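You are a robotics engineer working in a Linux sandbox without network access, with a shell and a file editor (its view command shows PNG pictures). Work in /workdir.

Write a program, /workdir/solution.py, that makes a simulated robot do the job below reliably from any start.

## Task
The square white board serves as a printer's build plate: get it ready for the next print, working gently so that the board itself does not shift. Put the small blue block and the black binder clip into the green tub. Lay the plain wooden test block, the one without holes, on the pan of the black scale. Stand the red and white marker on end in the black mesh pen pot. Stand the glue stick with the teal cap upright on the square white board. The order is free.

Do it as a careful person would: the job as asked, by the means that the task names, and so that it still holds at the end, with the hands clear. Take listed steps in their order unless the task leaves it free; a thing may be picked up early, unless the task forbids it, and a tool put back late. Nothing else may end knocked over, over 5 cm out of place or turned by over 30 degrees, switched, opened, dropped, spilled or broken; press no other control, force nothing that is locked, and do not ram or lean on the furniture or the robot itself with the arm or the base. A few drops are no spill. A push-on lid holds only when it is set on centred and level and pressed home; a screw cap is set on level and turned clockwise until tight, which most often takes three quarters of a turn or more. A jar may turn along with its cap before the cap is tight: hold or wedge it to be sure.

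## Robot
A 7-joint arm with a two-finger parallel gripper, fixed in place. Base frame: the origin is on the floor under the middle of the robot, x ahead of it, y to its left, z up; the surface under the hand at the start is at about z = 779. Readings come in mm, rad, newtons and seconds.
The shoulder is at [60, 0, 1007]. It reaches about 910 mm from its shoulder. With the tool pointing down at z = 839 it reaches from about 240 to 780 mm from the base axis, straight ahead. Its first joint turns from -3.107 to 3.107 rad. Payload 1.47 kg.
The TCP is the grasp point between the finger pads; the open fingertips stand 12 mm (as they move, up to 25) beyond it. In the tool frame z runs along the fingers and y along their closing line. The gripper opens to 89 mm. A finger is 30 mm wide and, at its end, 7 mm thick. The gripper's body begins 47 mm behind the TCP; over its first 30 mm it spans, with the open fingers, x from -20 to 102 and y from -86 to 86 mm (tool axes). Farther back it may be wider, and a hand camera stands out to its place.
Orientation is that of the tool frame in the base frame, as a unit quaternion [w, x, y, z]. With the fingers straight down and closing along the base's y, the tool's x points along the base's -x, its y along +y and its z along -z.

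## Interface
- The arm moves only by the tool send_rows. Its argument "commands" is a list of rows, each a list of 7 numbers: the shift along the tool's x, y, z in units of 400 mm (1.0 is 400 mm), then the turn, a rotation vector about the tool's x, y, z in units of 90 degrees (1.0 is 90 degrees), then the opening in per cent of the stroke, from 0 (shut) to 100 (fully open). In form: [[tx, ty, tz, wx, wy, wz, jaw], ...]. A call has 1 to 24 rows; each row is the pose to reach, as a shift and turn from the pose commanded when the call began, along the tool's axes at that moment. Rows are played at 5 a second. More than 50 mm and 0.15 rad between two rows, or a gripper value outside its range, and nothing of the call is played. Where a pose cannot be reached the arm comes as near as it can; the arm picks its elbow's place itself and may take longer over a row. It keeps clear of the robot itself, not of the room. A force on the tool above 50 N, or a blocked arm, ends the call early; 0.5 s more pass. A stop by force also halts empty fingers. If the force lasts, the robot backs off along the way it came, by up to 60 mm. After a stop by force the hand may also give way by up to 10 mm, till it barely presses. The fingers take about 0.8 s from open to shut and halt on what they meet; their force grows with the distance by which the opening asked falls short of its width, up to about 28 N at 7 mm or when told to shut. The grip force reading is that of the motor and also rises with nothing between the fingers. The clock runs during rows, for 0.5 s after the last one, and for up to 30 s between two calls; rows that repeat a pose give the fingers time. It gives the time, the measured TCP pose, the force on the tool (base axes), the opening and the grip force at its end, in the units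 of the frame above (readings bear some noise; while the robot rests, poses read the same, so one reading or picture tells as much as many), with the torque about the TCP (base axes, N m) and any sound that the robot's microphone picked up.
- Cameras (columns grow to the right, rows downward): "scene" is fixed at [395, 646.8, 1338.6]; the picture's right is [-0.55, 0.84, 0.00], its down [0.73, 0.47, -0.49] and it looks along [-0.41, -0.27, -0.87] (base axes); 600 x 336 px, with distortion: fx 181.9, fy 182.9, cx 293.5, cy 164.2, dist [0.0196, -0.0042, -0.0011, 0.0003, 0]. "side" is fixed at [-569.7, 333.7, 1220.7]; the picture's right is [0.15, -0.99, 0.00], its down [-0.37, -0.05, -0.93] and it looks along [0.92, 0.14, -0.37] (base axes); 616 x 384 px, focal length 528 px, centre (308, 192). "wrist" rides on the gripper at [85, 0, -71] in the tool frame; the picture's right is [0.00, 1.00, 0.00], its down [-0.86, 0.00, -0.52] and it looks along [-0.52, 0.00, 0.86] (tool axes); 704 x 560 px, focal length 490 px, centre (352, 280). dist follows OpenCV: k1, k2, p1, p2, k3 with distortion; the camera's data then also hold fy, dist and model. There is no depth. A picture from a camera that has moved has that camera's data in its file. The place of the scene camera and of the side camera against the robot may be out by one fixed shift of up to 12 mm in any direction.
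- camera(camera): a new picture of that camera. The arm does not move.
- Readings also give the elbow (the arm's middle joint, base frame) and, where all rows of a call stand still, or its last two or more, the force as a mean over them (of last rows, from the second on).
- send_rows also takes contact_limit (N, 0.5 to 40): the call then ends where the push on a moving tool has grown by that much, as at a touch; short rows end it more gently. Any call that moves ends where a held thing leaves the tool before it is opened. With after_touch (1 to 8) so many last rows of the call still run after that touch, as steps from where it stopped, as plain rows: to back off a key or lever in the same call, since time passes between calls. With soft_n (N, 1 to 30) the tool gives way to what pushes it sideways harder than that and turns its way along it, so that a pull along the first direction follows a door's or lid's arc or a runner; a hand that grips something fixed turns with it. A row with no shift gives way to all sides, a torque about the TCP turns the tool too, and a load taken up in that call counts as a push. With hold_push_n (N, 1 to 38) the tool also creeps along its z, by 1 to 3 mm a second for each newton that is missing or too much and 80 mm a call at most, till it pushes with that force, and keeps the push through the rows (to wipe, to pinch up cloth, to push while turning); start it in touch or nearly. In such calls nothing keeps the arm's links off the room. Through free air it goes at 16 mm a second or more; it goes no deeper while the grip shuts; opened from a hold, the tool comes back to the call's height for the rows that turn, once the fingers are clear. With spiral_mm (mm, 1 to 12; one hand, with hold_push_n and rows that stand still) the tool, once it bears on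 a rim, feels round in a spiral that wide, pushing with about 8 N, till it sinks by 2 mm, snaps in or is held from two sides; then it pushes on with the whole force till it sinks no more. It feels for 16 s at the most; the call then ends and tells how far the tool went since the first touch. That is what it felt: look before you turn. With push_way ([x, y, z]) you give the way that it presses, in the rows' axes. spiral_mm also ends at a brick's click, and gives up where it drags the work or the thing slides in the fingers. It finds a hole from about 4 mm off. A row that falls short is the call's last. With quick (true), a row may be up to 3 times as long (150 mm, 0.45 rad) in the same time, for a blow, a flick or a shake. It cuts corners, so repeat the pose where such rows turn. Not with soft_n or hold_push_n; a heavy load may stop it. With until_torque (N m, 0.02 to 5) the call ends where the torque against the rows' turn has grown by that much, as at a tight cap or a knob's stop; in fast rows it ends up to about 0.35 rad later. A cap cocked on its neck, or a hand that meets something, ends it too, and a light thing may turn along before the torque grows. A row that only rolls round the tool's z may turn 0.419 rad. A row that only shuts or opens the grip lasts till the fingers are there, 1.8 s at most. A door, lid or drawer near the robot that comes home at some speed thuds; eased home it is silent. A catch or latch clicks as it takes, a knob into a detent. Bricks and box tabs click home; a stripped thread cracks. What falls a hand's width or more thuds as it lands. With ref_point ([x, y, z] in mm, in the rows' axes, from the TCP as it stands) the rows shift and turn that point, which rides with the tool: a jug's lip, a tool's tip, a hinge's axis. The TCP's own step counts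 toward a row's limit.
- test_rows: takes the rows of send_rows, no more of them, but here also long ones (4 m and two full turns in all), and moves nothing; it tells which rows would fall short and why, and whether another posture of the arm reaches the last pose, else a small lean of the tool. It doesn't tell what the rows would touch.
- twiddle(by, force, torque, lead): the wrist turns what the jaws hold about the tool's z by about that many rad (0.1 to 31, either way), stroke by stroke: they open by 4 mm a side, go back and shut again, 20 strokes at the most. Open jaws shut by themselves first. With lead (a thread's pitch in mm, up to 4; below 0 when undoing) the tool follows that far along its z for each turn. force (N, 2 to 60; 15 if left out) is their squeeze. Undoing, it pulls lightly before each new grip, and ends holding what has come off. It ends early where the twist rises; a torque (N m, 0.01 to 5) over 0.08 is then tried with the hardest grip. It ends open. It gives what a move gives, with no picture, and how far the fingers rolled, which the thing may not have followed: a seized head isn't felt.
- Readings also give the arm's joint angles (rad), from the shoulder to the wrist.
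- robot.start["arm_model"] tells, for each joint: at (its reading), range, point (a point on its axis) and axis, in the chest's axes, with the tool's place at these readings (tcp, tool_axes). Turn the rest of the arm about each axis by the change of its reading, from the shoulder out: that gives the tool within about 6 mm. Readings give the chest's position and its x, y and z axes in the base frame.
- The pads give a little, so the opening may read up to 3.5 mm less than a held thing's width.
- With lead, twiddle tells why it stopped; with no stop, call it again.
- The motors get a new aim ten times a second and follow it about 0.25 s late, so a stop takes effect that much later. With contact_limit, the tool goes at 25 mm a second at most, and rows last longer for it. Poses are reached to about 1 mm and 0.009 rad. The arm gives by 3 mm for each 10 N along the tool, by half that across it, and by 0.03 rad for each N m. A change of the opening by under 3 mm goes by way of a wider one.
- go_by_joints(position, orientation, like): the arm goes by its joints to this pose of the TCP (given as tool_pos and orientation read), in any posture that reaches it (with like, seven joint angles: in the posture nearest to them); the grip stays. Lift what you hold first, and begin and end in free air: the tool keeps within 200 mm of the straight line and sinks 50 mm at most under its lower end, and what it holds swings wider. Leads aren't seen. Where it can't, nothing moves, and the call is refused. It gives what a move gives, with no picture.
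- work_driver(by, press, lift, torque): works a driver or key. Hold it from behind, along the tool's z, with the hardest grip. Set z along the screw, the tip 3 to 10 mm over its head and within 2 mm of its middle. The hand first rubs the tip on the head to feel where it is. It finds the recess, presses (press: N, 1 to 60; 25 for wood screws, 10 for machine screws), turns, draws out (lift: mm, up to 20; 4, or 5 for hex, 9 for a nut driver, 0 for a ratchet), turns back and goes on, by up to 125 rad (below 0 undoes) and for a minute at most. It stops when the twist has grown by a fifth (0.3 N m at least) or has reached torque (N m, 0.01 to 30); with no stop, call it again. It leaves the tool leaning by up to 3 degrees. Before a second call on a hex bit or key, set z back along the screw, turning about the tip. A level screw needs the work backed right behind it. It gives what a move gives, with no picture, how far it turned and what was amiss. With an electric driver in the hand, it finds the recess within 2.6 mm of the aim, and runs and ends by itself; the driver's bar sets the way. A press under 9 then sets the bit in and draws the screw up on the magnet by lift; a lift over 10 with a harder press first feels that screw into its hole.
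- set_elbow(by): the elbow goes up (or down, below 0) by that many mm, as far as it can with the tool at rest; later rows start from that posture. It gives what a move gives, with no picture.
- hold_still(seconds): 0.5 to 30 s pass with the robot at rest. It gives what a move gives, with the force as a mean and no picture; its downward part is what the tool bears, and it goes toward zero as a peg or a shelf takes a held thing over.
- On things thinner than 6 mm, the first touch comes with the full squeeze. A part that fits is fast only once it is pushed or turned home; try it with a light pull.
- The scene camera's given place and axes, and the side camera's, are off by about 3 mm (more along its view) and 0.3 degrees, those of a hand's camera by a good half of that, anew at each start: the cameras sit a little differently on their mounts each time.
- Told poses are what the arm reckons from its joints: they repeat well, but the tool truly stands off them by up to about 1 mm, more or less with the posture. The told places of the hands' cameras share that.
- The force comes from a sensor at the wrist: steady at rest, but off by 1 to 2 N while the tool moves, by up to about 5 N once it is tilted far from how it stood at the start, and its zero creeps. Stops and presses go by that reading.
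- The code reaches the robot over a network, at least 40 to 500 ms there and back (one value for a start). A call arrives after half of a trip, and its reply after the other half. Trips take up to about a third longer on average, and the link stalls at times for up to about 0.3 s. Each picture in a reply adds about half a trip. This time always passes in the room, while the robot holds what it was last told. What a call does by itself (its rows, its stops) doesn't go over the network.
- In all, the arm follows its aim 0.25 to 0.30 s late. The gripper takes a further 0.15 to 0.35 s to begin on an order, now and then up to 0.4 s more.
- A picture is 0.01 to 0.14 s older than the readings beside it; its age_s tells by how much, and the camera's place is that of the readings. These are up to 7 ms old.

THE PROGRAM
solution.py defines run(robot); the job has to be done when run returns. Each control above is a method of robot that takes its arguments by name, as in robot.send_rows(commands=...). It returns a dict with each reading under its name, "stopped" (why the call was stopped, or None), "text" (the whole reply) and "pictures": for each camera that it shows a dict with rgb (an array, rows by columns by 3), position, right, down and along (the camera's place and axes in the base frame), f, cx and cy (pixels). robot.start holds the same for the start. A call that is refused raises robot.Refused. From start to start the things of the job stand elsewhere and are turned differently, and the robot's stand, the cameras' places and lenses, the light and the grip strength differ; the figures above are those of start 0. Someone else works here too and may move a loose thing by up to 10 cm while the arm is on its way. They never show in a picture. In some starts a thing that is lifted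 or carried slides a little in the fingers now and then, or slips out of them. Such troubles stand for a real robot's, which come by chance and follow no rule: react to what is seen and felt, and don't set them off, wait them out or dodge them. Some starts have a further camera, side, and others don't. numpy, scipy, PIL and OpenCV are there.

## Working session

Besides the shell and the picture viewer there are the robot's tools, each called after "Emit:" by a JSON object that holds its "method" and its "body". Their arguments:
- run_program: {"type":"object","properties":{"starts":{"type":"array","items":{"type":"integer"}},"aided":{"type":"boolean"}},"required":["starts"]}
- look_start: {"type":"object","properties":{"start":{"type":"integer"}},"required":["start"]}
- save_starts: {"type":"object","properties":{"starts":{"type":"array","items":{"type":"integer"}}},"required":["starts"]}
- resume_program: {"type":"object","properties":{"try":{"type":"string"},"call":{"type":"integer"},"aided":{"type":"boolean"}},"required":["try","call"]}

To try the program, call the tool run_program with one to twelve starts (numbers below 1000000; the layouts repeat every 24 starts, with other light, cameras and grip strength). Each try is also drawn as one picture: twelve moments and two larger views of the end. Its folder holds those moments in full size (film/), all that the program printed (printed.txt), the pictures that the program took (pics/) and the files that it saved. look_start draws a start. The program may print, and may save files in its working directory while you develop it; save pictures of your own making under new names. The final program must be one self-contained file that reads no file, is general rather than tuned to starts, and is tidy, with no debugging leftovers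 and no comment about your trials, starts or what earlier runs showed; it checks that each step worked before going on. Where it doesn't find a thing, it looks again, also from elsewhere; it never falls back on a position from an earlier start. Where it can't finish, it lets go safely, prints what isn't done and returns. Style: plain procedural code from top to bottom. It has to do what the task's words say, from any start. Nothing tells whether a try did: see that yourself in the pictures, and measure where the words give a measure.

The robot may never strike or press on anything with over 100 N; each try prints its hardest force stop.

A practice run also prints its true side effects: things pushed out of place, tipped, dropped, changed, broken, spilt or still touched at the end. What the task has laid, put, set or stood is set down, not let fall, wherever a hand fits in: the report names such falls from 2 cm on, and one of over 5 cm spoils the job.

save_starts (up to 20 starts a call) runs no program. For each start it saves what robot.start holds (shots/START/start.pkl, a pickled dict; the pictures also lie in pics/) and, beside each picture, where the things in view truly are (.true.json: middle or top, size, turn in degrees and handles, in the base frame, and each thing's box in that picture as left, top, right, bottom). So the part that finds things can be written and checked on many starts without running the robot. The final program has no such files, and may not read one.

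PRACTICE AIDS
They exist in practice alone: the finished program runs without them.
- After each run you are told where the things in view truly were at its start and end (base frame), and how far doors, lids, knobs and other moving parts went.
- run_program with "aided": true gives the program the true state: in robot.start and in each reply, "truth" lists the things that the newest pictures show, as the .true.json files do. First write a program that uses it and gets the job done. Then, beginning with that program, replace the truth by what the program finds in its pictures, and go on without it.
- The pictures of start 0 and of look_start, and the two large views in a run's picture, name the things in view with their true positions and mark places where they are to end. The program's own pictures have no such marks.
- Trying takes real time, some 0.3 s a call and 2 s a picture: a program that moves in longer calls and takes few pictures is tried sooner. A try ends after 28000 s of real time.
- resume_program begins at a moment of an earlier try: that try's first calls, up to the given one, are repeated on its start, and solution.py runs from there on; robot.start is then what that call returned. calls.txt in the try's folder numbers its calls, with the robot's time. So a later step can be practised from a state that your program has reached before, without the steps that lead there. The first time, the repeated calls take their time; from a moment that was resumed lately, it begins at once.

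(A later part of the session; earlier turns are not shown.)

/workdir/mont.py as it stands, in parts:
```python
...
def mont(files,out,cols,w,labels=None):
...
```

View /workdir/v/a.jpg

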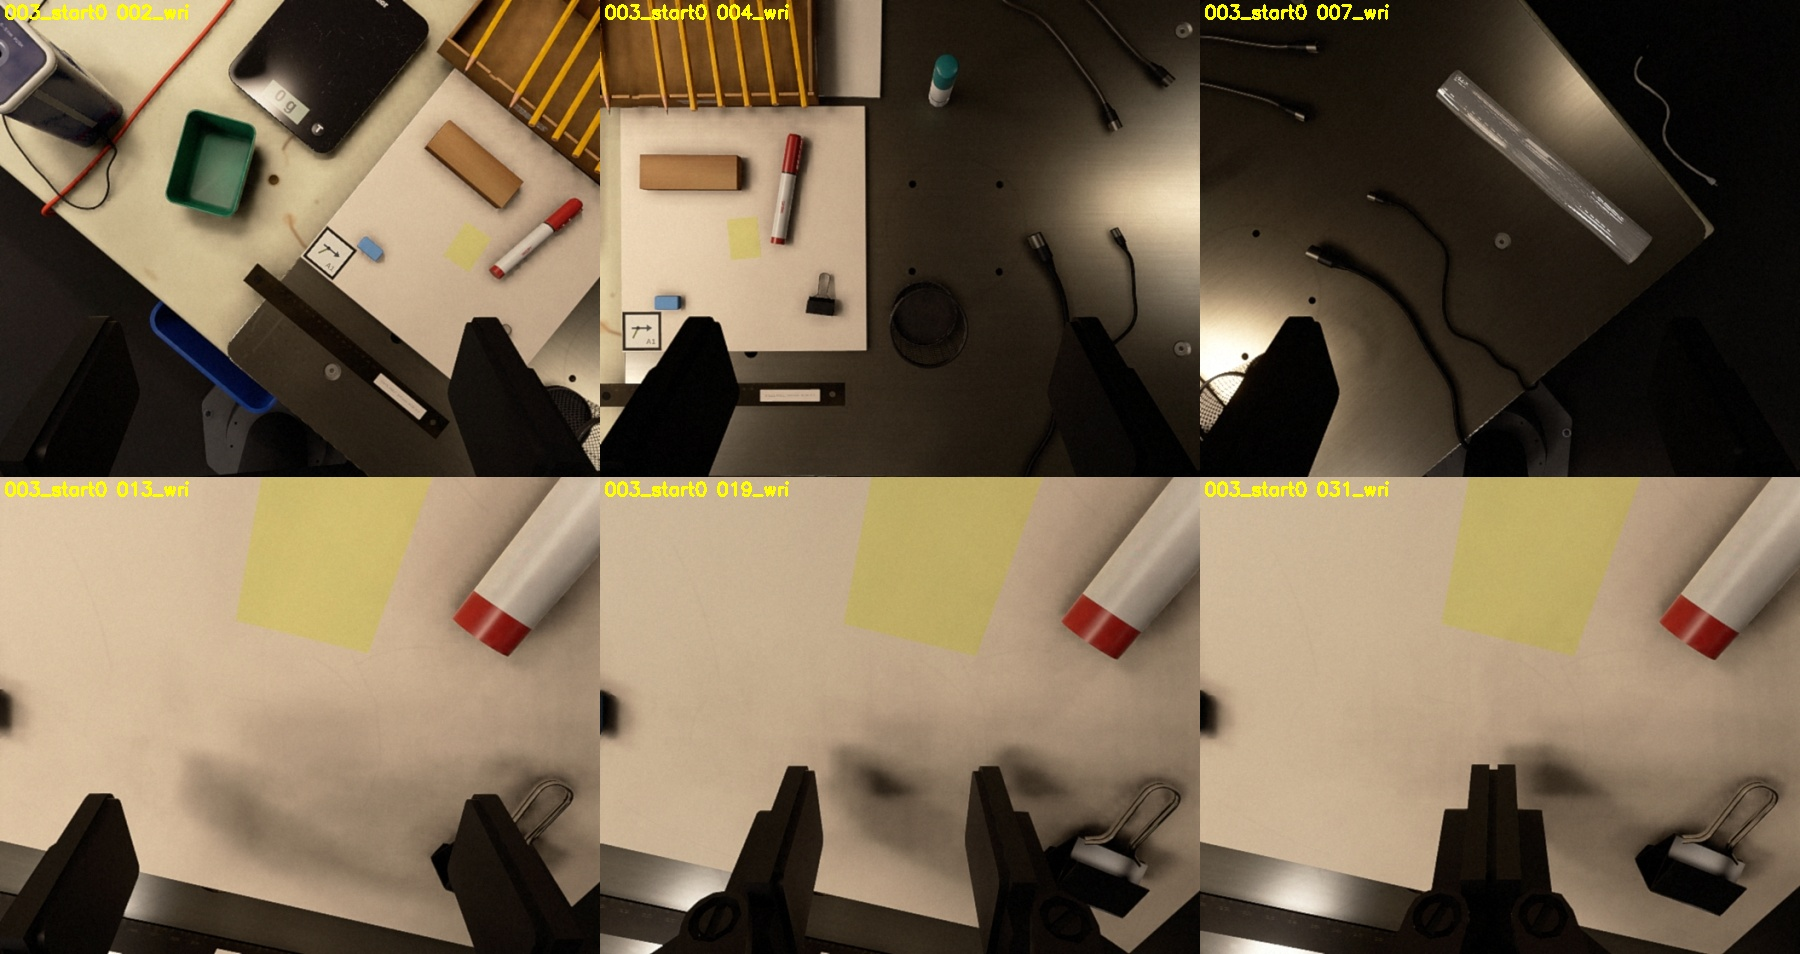

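```bash
cd /workdir; cat > solution.py <<'E'
import numpy as np, time, pickle, json
from scipy.spatial.transform import Rotation as Rot
def rot(heading,tilt):
    return Rot.from_euler('ZY',[heading,-tilt]).as_matrix()@np.diag([1.,-1,-1])
def quat(R):
    q=Rot.from_matrix(R).as_quat(); return [float(v) for v in (q[3],*q[:3])]
def run(robot):
    T={}; log=[]
    def upd(r):
        for t in r['truth']: T[t['name']+('_top' if 'top' in t else '')]=t
    upd(robot.start)
    def view(tag,x,y,z,dist):
        a=np.arctan2(y,x-60); r=np.hypot(x-60,y)
        tilt=np.radians(31+np.interp(r,[250,450,750,900],[-25,0,0,15]))
        R=rot(a,tilt); al=R@np.array([-.515,0,.857])
        p=np.array([x,y,z])-al*dist-R@np.array([85,0,-71.])
        try: robot.go_by_joints(position=p.tolist(),orientation=quat(R),like=[a,0,0,1.4,0,.6,0])
        except robot.Refused as e:
            print(tag,e); return
        r=robot.camera(camera='wrist'); upd(r); log.append((tag,dict(T)))
    for r,azs in ((700,(90,60,30,0,-30)),(430,(-20,15,50,85))):
        for az in azs:
            a=np.radians(az); view('survey',60+r*np.cos(a),r*np.sin(a),780,520)
    for k in ['small parts tub','kitchen scale pan_top','wooden stop block','small block eraser','binder clip','marker pen','glue stick','pen pot']:
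        c=T[k].get('centre',T[k].get('top')); view(k,*c,420 if 'scale' in k else 300)
    json.dump(log,open('log.json','w'))
E
```

```text
(no output)
```

Emit:
{"method": "run_program", "body": {"starts": [48,49,50,51,52,53,54,55,56,57,58,59], "aided": true}}

```text
start 48: the program ran to its end; ended at 35 s after 33 calls; force stops 0; side effects: none; picture: runs/004_start48/film.png
truly, at the start (base frame, mm): small block eraser middle [198.0, 537.0, 789.0], turned -45.0 degrees; small parts tub middle [16.0, 655.0, 787.0], turned -110.0 degrees; binder clip middle [342.0, 411.0, 793.0], turned -52.0 degrees; wooden stop block middle [332.0, 629.0, 793.0], turned -45.0 degrees; kitchen scale pan top [182.0, 805.0, 778.0], turned -45.0 degrees; marker pen middle [402.0, 532.0, 794.0], turned 36.0 degrees; pen pot top [413.0, 305.0, 783.0], turned 168.0 degrees; glue stick middle [617.0, 484.0, 827.0], turned 158.0 degrees; square work board middle [327.0, 538.0, 782.0], turned -44.0 degrees; steel ruler middle [158.0, 412.0, 780.0], turned -45.0 degrees; sticky note middle [320.0, 529.0, 785.0], turned -39.0 degrees; pen pot middle [413.0, 305.0, 828.0], turned 168.0 degrees
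truly, at the end (base frame, mm): small block eraser middle [198.0, 537.0, 789.0], turned -45.0 degrees; small parts tub middle [16.0, 655.0, 787.0], turned -110.0 degrees; binder clip middle [342.0, 411.0, 793.0], turned -52.0 degrees; wooden stop block middle [332.0, 629.0, 793.0], turned -45.0 degrees; kitchen scale pan top [182.0, 805.0, 778.0], turned -45.0 degrees; marker pen middle [402.0, 532.0, 794.0], turned 36.0 degrees; pen pot top [413.0, 305.0, 783.0], turned 168.0 degrees; glue stick middle [617.0, 484.0, 827.0], turned 158.0 degrees; square work board middle [327.0, 538.0, 782.0], turned -44.0 degrees; unsharpened pencil middle [543.0, 655.0, 820.0], turned -126.0 degrees; unsharpened pencil middle [521.0, 681.0, 820.0], turned -126.0 degrees; pen pot middle [413.0, 305.0, 828.0], turned 168.0 degrees; thick cable connector middle [571.0, 255.0, 788.0], turned 72.0 degrees; short grey lead middle [797.0, 435.0, 783.0]; grey lead connector middle [751.0, 315.0, 786.0], turned -108.0 degrees; unsharpened pencil middle [497.0, 702.0, 820.0], turned -126.0 degrees
truly, parts that move: sharpener rotor turns from 0 (shut) to 360 (open) degrees: -0 at the start, -0 to -0 on the way, -0 at the end; kitchen scale tare button slides from 0 (shut) to 2 (open) mm: -0 at the start, -0 to -0 on the way, -0 at the end
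pen pot it found no way there; nothing moved

start 49: the program ran to its end; ended at 46 s after 34 calls; force stops 0; side effects: none; picture: runs/004_start49/film.png
truly, at the start (base frame, mm): small block eraser middle [481.0, 396.0, 789.0], turned -45.0 degrees; small parts tub middle [238.0, 476.0, 787.0], turned -114.0 degrees; binder clip middle [634.0, 236.0, 793.0], turned -30.0 degrees; wooden stop block middle [615.0, 488.0, 793.0], turned -45.0 degrees; kitchen scale pan top [465.0, 663.0, 778.0], turned -45.0 degrees; marker pen middle [694.0, 357.0, 794.0], turned -86.0 degrees; pen pot top [615.0, 24.0, 783.0], turned 124.0 degrees; glue stick middle [816.0, 160.0, 827.0], turned -135.0 degrees; square work board middle [610.0, 397.0, 782.0], turned -44.0 degrees; steel ruler middle [441.0, 270.0, 780.0], turned -44.0 degrees; pen pot middle [615.0, 24.0, 828.0], turned 124.0 degrees; sticky note middle [602.0, 388.0, 785.0], turned -39.0 degrees
truly, at the end (base frame, mm): small block eraser middle [481.0, 396.0, 789.0], turned -45.0 degrees; small parts tub middle [238.0, 476.0, 787.0], turned -114.0 degrees; binder clip middle [634.0, 236.0, 793.0], turned -30.0 degrees; wooden stop block middle [615.0, 488.0, 793.0], turned -45.0 degrees; kitchen scale pan top [465.0, 663.0, 778.0], turned -45.0 degrees; marker pen middle [694.0, 357.0, 794.0], turned -86.0 degrees; pen pot top [615.0, 24.0, 783.0], turned 124.0 degrees; glue stick middle [816.0, 160.0, 827.0], turned -135.0 degrees; square work board middle [610.0, 397.0, 782.0], turned -44.0 degrees; pen pot middle [615.0, 24.0, 828.0], turned 124.0 degrees; thick black cable middle [717.0, -33.0, 753.0]; steel ruler middle [441.0, 270.0, 780.0], turned -44.0 degrees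; thick cable connector middle [854.0, 114.0, 788.0], turned 72.0 degrees; thin black lead middle [796.0, -127.0, 727.0]; thin lead connector middle [934.0, 57.0, 784.0], turned 75.0 degrees; sticky note middle [602.0, 388.0, 785.0], turned -39.0 degrees
truly, parts that move: kitchen scale tare button slides from 0 (shut) to 2 (open) mm: -0 at the start, -0 to -0 on the way, -0 at the end

start 50: the program ran to its end; ended at 35 s after 33 calls; force stops 0; side effects: none; picture: runs/004_start50/film.png
truly, at the start (base frame, mm): small block eraser middle [520.0, 240.0, 789.0], turned -90.0 degrees; small parts tub middle [434.0, 468.0, 787.0], turned 112.0 degrees; binder clip middle [563.0, 88.0, 793.0], turned 83.0 degrees; wooden stop block middle [680.0, 210.0, 793.0], turned -90.0 degrees; kitchen scale pan top [698.0, 440.0, 778.0], turned -90.0 degrees; marker pen middle [634.0, 36.0, 794.0], turned -179.0 degrees; pen pot top [426.0, -105.0, 783.0], turned 83.0 degrees; glue stick middle [705.0, -47.0, 827.0], turned 39.0 degrees; square work board middle [612.0, 149.0, 782.0], turned -89.0 degrees; pen pot middle [426.0, -105.0, 828.0], turned 83.0 degrees; steel ruler middle [403.0, 179.0, 780.0], turned -90.0 degrees; sticky note middle [600.0, 148.0, 785.0], turned -84.0 degrees; thick black cable middle [384.0, -231.0, 753.0]
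truly, at the end (base frame, mm): small block eraser middle [520.0, 240.0, 789.0], turned -90.0 degrees; small parts tub middle [434.0, 468.0, 787.0], turned 112.0 degrees; binder clip middle [563.0, 88.0, 793.0], turned 83.0 degrees; wooden stop block middle [680.0, 210.0, 793.0], turned -90.0 degrees; kitchen scale pan top [698.0, 440.0, 778.0], turned -90.0 degrees; marker pen middle [634.0, 36.0, 794.0], turned -179.0 degrees; pen pot top [426.0, -105.0, 783.0], turned 83.0 degrees; glue stick middle [705.0, -47.0, 827.0], turned 39.0 degrees; square work board middle [612.0, 149.0, 782.0], turned -89.0 degrees; unsharpened pencil middle [847.0, 79.0, 820.0], turned -171.0 degrees; thick cable connector middle [584.0, -224.0, 788.0], turned 27.0 degrees; unsharpened pencil middle [850.0, 113.0, 820.0], turned -171.0 degrees; sticky note middle [600.0, 148.0, 785.0], turned -84.0 degrees; pen pot middle [426.0, -105.0, 828.0], turned 83.0 degrees; unsharpened pencil middle [848.0, 145.0, 820.0], turned -171.0 degrees; unsharpened pencil middle [847.0, 176.0, 820.0], turned -171.0 degrees
truly, parts that move: sharpener rotor turns from 0 (shut) to 360 (open) degrees: -0 at the start, -0 to -0 on the way, -0 at the end; kitchen scale tare button slides from 0 (shut) to 2 (open) mm: -0 at the start, -0 to -0 on the way, -0 at the end
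pen pot it found no way there; nothing moved

start 51: the program ran to its end; ended at 47 s after 33 calls; force stops 0; side effects: none; picture: runs/004_start51/film.png
truly, at the start (base frame, mm): small block eraser middle [198.0, 537.0, 789.0], turned -45.0 degrees; small parts tub middle [-15.0, 603.0, 787.0], turned -178.0 degrees; binder clip middle [423.0, 544.0, 793.0], turned 68.0 degrees; wooden stop block middle [332.0, 629.0, 793.0], turned -45.0 degrees; kitchen scale pan top [182.0, 805.0, 778.0], turned -45.0 degrees; marker pen middle [336.0, 406.0, 794.0], turned -140.0 degrees; pen pot top [506.0, 395.0, 783.0], turned 125.0 degrees; glue stick middle [517.0, 282.0, 827.0], turned 135.0 degrees; square work board middle [327.0, 538.0, 782.0], turned -44.0 degrees; pen pot middle [506.0, 395.0, 828.0], turned 125.0 degrees; sticky note middle [319.0, 529.0, 785.0], turned -39.0 degrees; steel ruler middle [158.0, 412.0, 780.0], turned -44.0 degrees; thick cable connector middle [571.0, 255.0, 788.0], turned 72.0 degrees; unsharpened pencil middle [543.0, 655.0, 820.0], turned -126.0 degrees; thick black cable middle [434.0, 108.0, 753.0]; unsharpened pencil middle [521.0, 682.0, 820.0], turned -126.0 degrees
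truly, at the end (base frame, mm): small block eraser middle [198.0, 537.0, 789.0], turned -45.0 degrees; small parts tub middle [-15.0, 603.0, 787.0], turned -178.0 degrees; binder clip middle [423.0, 544.0, 793.0], turned 68.0 degrees; wooden stop block middle [332.0, 629.0, 793.0], turned -45.0 degrees; kitchen scale pan top [182.0, 805.0, 778.0], turned -45.0 degrees; marker pen middle [336.0, 406.0, 794.0], turned -140.0 degrees; pen pot top [506.0, 395.0, 783.0], turned 125.0 degrees; glue stick middle [517.0, 282.0, 827.0], turned 135.0 degrees; square work board middle [327.0, 538.0, 782.0], turned -44.0 degrees; pen pot middle [506.0, 395.0, 828.0], turned 125.0 degrees; thick cable connector middle [571.0, 255.0, 788.0], turned 72.0 degrees; sticky note middle [319.0, 529.0, 785.0], turned -39.0 degrees; thin lead connector middle [652.0, 199.0, 784.0], turned 75.0 degrees; unsharpened pencil middle [543.0, 655.0, 820.0], turned -126.0 degrees; grey lead connector middle [751.0, 316.0, 786.0], turned -108.0 degrees; unsharpened pencil middle [521.0, 682.0, 820.0], turned -126.0 degrees
truly, parts that move: kitchen scale tare button slides from 0 (shut) to 2 (open) mm: -0 at the start, -0 to -0 on the way, -0 at the end
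marker pen it found no way there; nothing moved

start 52: the program ran to its end; ended at 36 s after 34 calls; force stops 0; side effects: none; picture: runs/004_start52/film.png
truly, at the start (base frame, mm): small block eraser middle [233.0, 573.0, 789.0], turned -45.0 degrees; small parts tub middle [41.0, 610.0, 787.0], turned 56.0 degrees; binder clip middle [462.0, 533.0, 793.0], turned -109.0 degrees; wooden stop block middle [367.0, 665.0, 793.0], turned -45.0 degrees; kitchen scale pan top [217.0, 840.0, 778.0], turned -45.0 degrees; marker pen middle [390.0, 434.0, 794.0], turned -98.0 degrees; pen pot top [503.0, 317.0, 783.0], turned 15.0 degrees; glue stick middle [590.0, 501.0, 827.0], turned 68.0 degrees; square work board middle [362.0, 573.0, 782.0], turned -44.0 degrees; steel ruler middle [194.0, 447.0, 780.0], turned -44.0 degrees; pen pot middle [503.0, 317.0, 828.0], turned 15.0 degrees; thick black cable middle [470.0, 144.0, 753.0]; sticky note middle [355.0, 564.0, 785.0], turned -39.0 degrees; thick cable connector middle [607.0, 291.0, 788.0], turned 72.0 degrees
truly, at the end (base frame, mm): small block eraser middle [233.0, 573.0, 789.0], turned -45.0 degrees; small parts tub middle [41.0, 610.0, 787.0], turned 56.0 degrees; binder clip middle [462.0, 533.0, 793.0], turned -109.0 degrees; wooden stop block middle [367.0, 665.0, 793.0], turned -45.0 degrees; kitchen scale pan top [217.0, 840.0, 778.0], turned -45.0 degrees; marker pen middle [390.0, 434.0, 794.0], turned -98.0 degrees; pen pot top [503.0, 317.0, 783.0], turned 15.0 degrees; glue stick middle [590.0, 501.0, 827.0], turned 68.0 degrees; square work board middle [362.0, 573.0, 782.0], turned -44.0 degrees; pen pot middle [503.0, 317.0, 828.0], turned 15.0 degrees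; thick cable connector middle [607.0, 291.0, 788.0], turned 72.0 degrees; thick black cable middle [470.0, 144.0, 753.0]; thin lead connector middle [687.0, 234.0, 784.0], turned 75.0 degrees; sticky note middle [355.0, 564.0, 785.0], turned -39.0 degrees; thin black lead middle [548.0, 50.0, 727.0]; grey lead connector middle [786.0, 351.0, 786.0], turned -108.0 degrees
truly, parts that move: kitchen scale tare button slides from 0 (shut) to 2 (open) mm: -0 at the start, -0 to -0 on the way, -0 at the end

start 53: the program ran to its end; ended at 31 s after 34 calls; force stops 0; side effects: none; picture: runs/004_start53/film.png
truly, at the start (base frame, mm): small block eraser middle [269.0, 537.0, 789.0], turned -45.0 degrees; small parts tub middle [89.0, 662.0, 787.0], turned -88.0 degrees; binder clip middle [322.0, 490.0, 793.0], turned 57.0 degrees; wooden stop block middle [403.0, 629.0, 793.0], turned -45.0 degrees; kitchen scale pan top [253.0, 805.0, 778.0], turned -45.0 degrees; marker pen middle [452.0, 484.0, 794.0], turned 84.0 degrees; pen pot top [441.0, 218.0, 783.0], turned 8.0 degrees; glue stick middle [729.0, 385.0, 827.0], turned 82.0 degrees; square work board middle [398.0, 538.0, 782.0], turned -44.0 degrees; pen pot middle [441.0, 218.0, 828.0], turned 8.0 degrees; sticky note middle [390.0, 529.0, 785.0], turned -39.0 degrees; steel ruler middle [229.0, 412.0, 780.0], turned -45.0 degrees; thick cable connector middle [642.0, 255.0, 788.0], turned 72.0 degrees; thick black cable middle [505.0, 108.0, 753.0]; thin lead connector middle [722.0, 198.0, 784.0], turned 75.0 degrees; unsharpened pencil middle [614.0, 655.0, 820.0], turned -126.0 degrees
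truly, at the end (base frame, mm): small block eraser middle [269.0, 537.0, 789.0], turned -45.0 degrees; small parts tub middle [89.0, 662.0, 787.0], turned -88.0 degrees; binder clip middle [322.0, 490.0, 793.0], turned 57.0 degrees; wooden stop block middle [403.0, 629.0, 793.0], turned -45.0 degrees; kitchen scale pan top [253.0, 805.0, 778.0], turned -45.0 degrees; marker pen middle [452.0, 484.0, 794.0], turned 84.0 degrees; pen pot top [441.0, 218.0, 783.0], turned 8.0 degrees; glue stick middle [729.0, 385.0, 827.0], turned 82.0 degrees; square work board middle [398.0, 538.0, 782.0], turned -44.0 degrees; pen pot middle [441.0, 218.0, 828.0], turned 8.0 degrees; thick black cable middle [505.0, 108.0, 753.0]; thick cable connector middle [642.0, 255.0, 788.0], turned 72.0 degrees; steel ruler middle [229.0, 412.0, 780.0], turned -45.0 degrees; thin black lead middle [584.0, 14.0, 727.0]; thin lead connector middle [722.0, 198.0, 784.0], turned 75.0 degrees; sticky note middle [390.0, 529.0, 785.0], turned -39.0 degrees
truly, parts that move: sharpener rotor turns from 0 (shut) to 360 (open) degrees: -0 at the start, -0 to -0 on the way, -0 at the end; kitchen scale tare button slides from 0 (shut) to 2 (open) mm: -0 at the start, -0 to -0 on the way, -0 at the end

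start 54: the program ran to its end; ended at 39 s after 34 calls; force stops 0; side effects: none; picture: runs/004_start54/film.png
truly, at the start (base frame, mm): small block eraser middle [410.0, 467.0, 789.0], turned -45.0 degrees; small parts tub middle [150.0, 531.0, 787.0], turned -106.0 degrees; binder clip middle [423.0, 539.0, 793.0], turned 139.0 degrees; wooden stop block middle [544.0, 559.0, 793.0], turned -45.0 degrees; kitchen scale pan top [394.0, 734.0, 778.0], turned -45.0 degrees; marker pen middle [614.0, 429.0, 794.0], turned -124.0 degrees; pen pot top [601.0, 163.0, 783.0], turned 133.0 degrees; glue stick middle [645.0, 262.0, 827.0], turned -65.0 degrees; square work board middle [539.0, 467.0, 782.0], turned -44.0 degrees; steel ruler middle [370.0, 341.0, 780.0], turned -44.0 degrees
truly, at the end (base frame, mm): small block eraser middle [410.0, 467.0, 789.0], turned -45.0 degrees; small parts tub middle [150.0, 531.0, 787.0], turned -106.0 degrees; binder clip middle [423.0, 539.0, 793.0], turned 139.0 degrees; wooden stop block middle [544.0, 559.0, 793.0], turned -45.0 degrees; kitchen scale pan top [394.0, 734.0, 778.0], turned -45.0 degrees; marker pen middle [614.0, 429.0, 794.0], turned -124.0 degrees; pen pot top [601.0, 163.0, 783.0], turned 133.0 degrees; glue stick middle [645.0, 262.0, 827.0], turned -65.0 degrees; square work board middle [539.0, 467.0, 782.0], turned -44.0 degrees; pen pot middle [601.0, 163.0, 828.0], turned 133.0 degrees; thick black cable middle [646.0, 38.0, 753.0]; thick cable connector middle [784.0, 185.0, 788.0], turned 72.0 degrees; steel ruler middle [370.0, 341.0, 780.0], turned -44.0 degrees; thin lead connector middle [864.0, 128.0, 784.0], turned 75.0 degrees; sticky note middle [532.0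, 458.0, 785.0], turned -39.0 degrees; thin black lead middle [725.0, -56.0, 727.0]
truly, parts that move: kitchen scale tare button slides from 0 (shut) to 2 (open) mm: -0 at the start, -0 to -0 on the way, -0 at the end

start 55: the program ran to its end; ended at 33 s after 33 calls; force stops 0; side effects: none; picture: runs/004_start55/film.png
truly, at the start (base frame, mm): small block eraser middle [198.0, 537.0, 789.0], turned -45.0 degrees; small parts tub middle [-9.0, 631.0, 787.0], turned -92.0 degrees; binder clip middle [363.0, 376.0, 793.0], turned 140.0 degrees; wooden stop block middle [332.0, 629.0, 793.0], turned -45.0 degrees; kitchen scale pan top [182.0, 805.0, 778.0], turned -45.0 degrees; marker pen middle [432.0, 506.0, 794.0], turned 101.0 degrees; pen pot top [420.0, 252.0, 783.0], turned 161.0 degrees; glue stick middle [317.0, 209.0, 827.0], turned -58.0 degrees; square work board middle [327.0, 538.0, 782.0], turned -44.0 degrees; pen pot middle [420.0, 252.0, 828.0], turned 161.0 degrees; thick cable connector middle [571.0, 255.0, 788.0], turned 72.0 degrees; sticky note middle [319.0, 529.0, 785.0], turned -39.0 degrees; thin lead connector middle [652.0, 199.0, 784.0], turned 75.0 degrees; thick black cable middle [434.0, 108.0, 753.0]
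truly, at the end (base frame, mm): small block eraser middle [198.0, 537.0, 789.0], turned -45.0 degrees; small parts tub middle [-9.0, 631.0, 787.0], turned -92.0 degrees; binder clip middle [363.0, 376.0, 793.0], turned 140.0 degrees; wooden stop block middle [332.0, 629.0, 793.0], turned -45.0 degrees; kitchen scale pan top [182.0, 805.0, 778.0], turned -45.0 degrees; marker pen middle [432.0, 506.0, 794.0], turned 101.0 degrees; pen pot top [420.0, 252.0, 783.0], turned 161.0 degrees; glue stick middle [317.0, 209.0, 827.0], turned -58.0 degrees; square work board middle [327.0, 538.0, 782.0], turned -44.0 degrees; pen pot middle [420.0, 252.0, 828.0], turned 161.0 degrees; thick black cable middle [434.0, 108.0, 753.0]; thick cable connector middle [571.0, 255.0, 788.0], turned 72.0 degrees; steel ruler middle [158.0, 412.0, 780.0], turned -44.0 degrees; sticky note middle [319.0, 529.0, 785.0], turned -39.0 degrees; thin lead connector middle [652.0, 199.0, 784.0], turned 75.0 degrees; thin black lead middle [513.0, 14.0, 727.0]
truly, parts that move: sharpener rotor turns from 0 (shut) to 360 (open) degrees: -0 at the start, -0 to -0 on the way, -0 at the end; kitchen scale tare button slides from 0 (shut) to 2 (open) mm: -0 at the start, -0 to -0 on the way, -0 at the end
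pen pot it found no way there; nothing moved

start 56: the program ran to its end; ended at 37 s after 33 calls; force stops 0; side effects: none; picture: runs/004_start56/film.png
truly, at the start (base frame, mm): small block eraser middle [198.0, 537.0, 789.0], turned -45.0 degrees; small parts tub middle [14.0, 669.0, 787.0], turned -47.0 degrees; binder clip middle [272.0, 497.0, 793.0], turned -138.0 degrees; wooden stop block middle [332.0, 629.0, 793.0], turned -45.0 degrees; kitchen scale pan top [182.0, 805.0, 778.0], turned -45.0 degrees; marker pen middle [413.0, 492.0, 794.0], turned 32.0 degrees; pen pot top [306.0, 257.0, 783.0], turned -61.0 degrees; glue stick middle [588.0, 532.0, 827.0], turned -121.0 degrees; square work board middle [327.0, 538.0, 782.0], turned -44.0 degrees; steel ruler middle [158.0, 412.0, 780.0], turned -45.0 degrees; sticky note middle [320.0, 529.0, 785.0], turned -39.0 degrees; pen pot middle [306.0, 257.0, 828.0], turned -61.0 degrees; kitchen scale tare button middle [148.0, 692.0, 779.0], slid to -0.0 (shut 0.0, open 2.0)
truly, at the end (base frame, mm): small block eraser middle [198.0, 537.0, 789.0], turned -45.0 degrees; small parts tub middle [14.0, 669.0, 787.0], turned -47.0 degrees; binder clip middle [272.0, 497.0, 793.0], turned -138.0 degrees; wooden stop block middle [332.0, 629.0, 793.0], turned -45.0 degrees; kitchen scale pan top [182.0, 805.0, 778.0], turned -45.0 degrees; marker pen middle [413.0, 492.0, 794.0], turned 32.0 degrees; pen pot top [306.0, 257.0, 783.0], turned -61.0 degrees; glue stick middle [588.0, 532.0, 827.0], turned -121.0 degrees; square work board middle [327.0, 538.0, 782.0], turned -44.0 degrees; unsharpened pencil middle [543.0, 655.0, 820.0], turned -126.0 degrees; unsharpened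 pencil middle [521.0, 681.0, 820.0], turned -126.0 degrees; unsharpened pencil middle [497.0, 702.0, 820.0], turned -126.0 degrees; unsharpened pencil middle [474.0, 723.0, 820.0], turned -126.0 degrees; narrow work board middle [512.0, 697.0, 782.0], turned -46.0 degrees; unsharpened pencil middle [449.0, 742.0, 820.0], turned -126.0 degrees; pencil tray middle [455.0, 733.0, 802.0], turned -44.0 degrees
truly, parts that move: kitchen scale tare button slides from 0 (shut) to 2 (open) mm: -0 at the start, -0 to -0 on the way, -0 at the end
pen pot it found no way there; nothing moved

start 57: the program ran to its end; ended at 45 s after 34 calls; force stops 0; side effects: none; picture: runs/004_start57/film.png
truly, at the start (base frame, mm): small block eraser middle [520.0, 240.0, 789.0], turned -90.0 degrees; small parts tub middle [346.0, 443.0, 787.0], turned 102.0 degrees; binder clip middle [582.0, 271.0, 793.0], turned -43.0 degrees; wooden stop block middle [680.0, 210.0, 793.0], turned -90.0 degrees; kitchen scale pan top [698.0, 440.0, 778.0], turned -90.0 degrees; marker pen middle [506.0, 98.0, 794.0], turned -66.0 degrees; pen pot top [509.0, -87.0, 783.0], turned 134.0 degrees; glue stick middle [728.0, -182.0, 827.0], turned 111.0 degrees; square work board middle [612.0, 149.0, 782.0], turned -89.0 degrees; pen pot middle [509.0, -87.0, 828.0], turned 134.0 degrees; steel ruler middle [403.0, 179.0, 780.0], turned -90.0 degrees; sticky note middle [600.0, 148.0, 785.0], turned -84.0 degrees; thick cable connector middle [584.0, -224.0, 788.0], turned 27.0 degrees; thick black cable middle [383.0, -231.0, 753.0]; unsharpened pencil middle [847.0, 79.0, 820.0], turned -171.0 degrees; kitchen scale tare button middle [594.0, 385.0, 779.0],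 slid to -0.0 (shut 0.0, open 2.0)
truly, at the end (base frame, mm): small block eraser middle [520.0, 240.0, 789.0], turned -90.0 degrees; small parts tub middle [346.0, 443.0, 787.0], turned 102.0 degrees; binder clip middle [582.0, 271.0, 793.0], turned -43.0 degrees; wooden stop block middle [680.0, 210.0, 793.0], turned -90.0 degrees; kitchen scale pan top [698.0, 440.0, 778.0], turned -90.0 degrees; marker pen middle [506.0, 98.0, 794.0], turned -66.0 degrees; pen pot top [509.0, -87.0, 783.0], turned 134.0 degrees; glue stick middle [728.0, -182.0, 827.0], turned 111.0 degrees; square work board middle [612.0, 149.0, 782.0], turned -89.0 degrees; pen pot middle [509.0, -87.0, 828.0], turned 134.0 degrees; thick cable connector middle [584.0, -224.0, 788.0], turned 27.0 degrees; thick black cable middle [383.0, -231.0, 753.0]; sticky note middle [600.0, 148.0, 785.0], turned -84.0 degrees; thin lead connector middle [601.0, -321.0, 784.0], turned 30.0 degrees; steel ruler middle [403.0, 179.0, 780.0], turned -90.0 degrees; thin black lead middle [373.0, -353.0, 727.0]
truly, parts that move: kitchen scale tare button slides from 0 (shut) to 2 (open) mm: -0 at the start, -0 to -0 on the way, -0 at the end; sharpener rotor turns from 0 (shut) to 360 (open) degrees: -0 at the start, -0 to -0 on the way, -0 at the end

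start 58: the program ran to its end; ended at 39 s after 33 calls; force stops 0; side effects: none; picture: runs/004_start58/film.png
truly, at the start (base frame, mm): small block eraser middle [520.0, 240.0, 789.0], turned -90.0 degrees; small parts tub middle [358.0, 426.0, 787.0], turned -143.0 degrees; binder clip middle [505.0, 32.0, 793.0], turned 149.0 degrees; wooden stop block middle [680.0, 210.0, 793.0], turned -90.0 degrees; kitchen scale pan top [698.0, 440.0, 778.0], turned -90.0 degrees; marker pen middle [629.0, 58.0, 794.0], turned 36.0 degrees; pen pot top [370.0, -60.0, 783.0], turned 59.0 degrees; glue stick middle [840.0, -135.0, 827.0], turned -179.0 degrees; square work board middle [612.0, 149.0, 782.0], turned -89.0 degrees; steel ruler middle [403.0, 179.0, 780.0], turned -90.0 degrees; sticky note middle [600.0, 148.0, 785.0], turned -84.0 degrees; pen pot middle [370.0, -60.0, 828.0], turned 59.0 degrees; kitchen scale tare button middle [594.0, 385.0, 779.0], slid to -0.0 (shut 0.0, open 2.0)
truly, at the end (base frame, mm): small block eraser middle [520.0, 240.0, 789.0], turned -90.0 degrees; small parts tub middle [358.0, 426.0, 787.0], turned -143.0 degrees; binder clip middle [505.0, 32.0, 793.0], turned 149.0 degrees; wooden stop block middle [680.0, 210.0, 793.0], turned -90.0 degrees; kitchen scale pan top [698.0, 440.0, 778.0], turned -90.0 degrees; marker pen middle [629.0, 58.0, 794.0], turned 36.0 degrees; pen pot top [370.0, -60.0, 783.0], turned 59.0 degrees; glue stick middle [840.0, -135.0, 827.0], turned -179.0 degrees; square work board middle [612.0, 149.0, 782.0], turned -89.0 degrees; short grey lead middle [871.0, -256.0, 783.0]; unsharpened pencil middle [847.0, 79.0, 820.0], turned -171.0 degrees; grey lead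 connector middle [754.0, -308.0, 786.0], turned -153.0 degrees; unsharpened pencil middle [850.0, 113.0, 820.0], turned -171.0 degrees; thick cable connector middle [584.0, -224.0, 788.0], turned 27.0 degrees; grey lead coupling middle [808.0, -369.0, 786.0], turned -131.0 degrees; unsharpened pencil middle [848.0, 145.0, 820.0], turned -171.0 degrees
truly, parts that move: kitchen scale tare button slides from 0 (shut) to 2 (open) mm: -0 at the start, -0 to -0 on the way, -0 at the end; sharpener rotor turns from 0 (shut) to 360 (open) degrees: -0 at the start, -0 to -0 on the way, -0 at the end
pen pot it found no way there; nothing moved

start 59: the program ran to its end; ended at 38 s after 34 calls; force stops 0; side effects: none; picture: runs/004_start59/film.png
truly, at the start (base frame, mm): small block eraser middle [198.0, 537.0, 789.0], turned -45.0 degrees; small parts tub middle [24.0, 640.0, 787.0], turned -141.0 degrees; binder clip middle [239.0, 586.0, 793.0], turned 0.0 degrees; wooden stop block middle [332.0, 629.0, 793.0], turned -45.0 degrees; kitchen scale pan top [182.0, 805.0, 778.0], turned -45.0 degrees; marker pen middle [366.0, 441.0, 794.0], turned 72.0 degrees; pen pot top [569.0, 395.0, 783.0], turned -32.0 degrees; glue stick middle [655.0, 477.0, 827.0], turned 140.0 degrees; square work board middle [327.0, 538.0, 782.0], turned -44.0 degrees; steel ruler middle [158.0, 412.0, 780.0], turned -44.0 degrees; sticky note middle [319.0, 529.0, 785.0], turned -39.0 degrees; pen pot middle [569.0, 395.0, 828.0], turned -32.0 degrees; thick black cable middle [434.0, 108.0, 753.0]; thick cable connector middle [571.0, 255.0, 788.0], turned 72.0 degrees
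truly, at the end (base frame, mm): small block eraser middle [198.0, 537.0, 789.0], turned -45.0 degrees; small parts tub middle [24.0, 640.0, 787.0], turned -141.0 degrees; binder clip middle [239.0, 586.0, 793.0], turned 0.0 degrees; wooden stop block middle [332.0, 629.0, 793.0], turned -45.0 degrees; kitchen scale pan top [182.0, 805.0, 778.0], turned -45.0 degrees; marker pen middle [366.0, 441.0, 794.0], turned 72.0 degrees; pen pot top [569.0, 395.0, 783.0], turned -32.0 degrees; glue stick middle [655.0, 477.0, 827.0], turned 140.0 degrees; square work board middle [327.0, 538.0, 782.0], turned -44.0 degrees; pen pot middle [569.0, 395.0, 828.0], turned -32.0 degrees; thick cable connector middle [571.0, 255.0, 788.0], turned 72.0 degrees; thin lead connector middle [652.0, 199.0, 784.0], turned 75.0 degrees; grey lead connector middle [751.0, 316.0, 786.0], turned -108.0 degrees; unsharpened pencil middle [543.0, 655.0, 820.0], turned -126.0 degrees; short grey lead middle [796.0, 436.0, 783.0]; sticky note middle [319.0, 529.0, 785.0], turned -39.0 degrees
truly, parts that move: kitchen scale tare button slides from 0 (shut) to 2 (open) mm: -0 at the start, -0 to -0 on the way, -0 at the end
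```

```bash
cd /workdir; ls runs/004_start49 runs/004_start49/pics | head -30 | tr '\n' ' '; cat > data.py <<'E'
import json, glob, cv2, numpy as np, os
NAMES={'eraser':'small block eraser','clip':'binder clip','wood':'wooden stop block','marker':'marker pen','glue':'glue stick','pot':'pen pot','tub':'small parts tub','pan':'kitchen scale pan_top','board':'square work board'}
def load(f):
    c=json.load(open(f[:-4]+'.json')); c={k:(np.array(v) if isinstance(v,list) else v) for k,v in c.items()}
    c['rgb']=cv2.imread(f)[:,:,::-1].copy(); c['file']=f; return c
def proj(c,P):
    d=np.atleast_2d(P)-c['position']; z=d@c['along']
    return np.c_[c['cx']+c['f']*(d@c['right'])/z,c['cy']+c['f']*(d@c['down'])/z]
def runs(pat='runs/004*'):
    for d in sorted(glob.glob(pat)):
        log=json.load(open(d+'/log.json')); fs=sorted(glob.glob(d+'/pics/*_wrist.png'))[1:]
        yield d,[(t,f) for (t,_),f in zip(log,fs)],log[-1][1]
E
python3 - <<'E'
from data import *; from mont import mont
ims=[]
for k,h in (('binder clip',70),('wooden stop block',130),('marker pen',130),('glue stick',100),('pen pot',130),('small parts tub',150),('kitchen scale pan_top',220)):
    n=0
    for d,fs,T in runs():
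        for t,f in fs:
            if t==k and n<7:
                im=cv2.imread(f); ims.append(im[280-h:280+h,352-h:352+h]); n+=1
mont(ims,'v/a.jpg',7,250)
E
```

```text
runs/004_start49: calls.txt film film.png log.json pics printed.txt solution.py  runs/004_start49/pics: 000_scene.json 000_scene.png 000_side.json 000_side.png 000_wrist.json 000_wrist.png 002_wrist.json 002_wrist.png 005_wrist.json 005_wrist.png 007_wrist.json 007_wrist.png 009_wrist.json 009_wrist.png 012_wrist.json 012_wrist.png 014_wrist.json 014_wrist.png 017_wrist.json 017_wrist.png 
```

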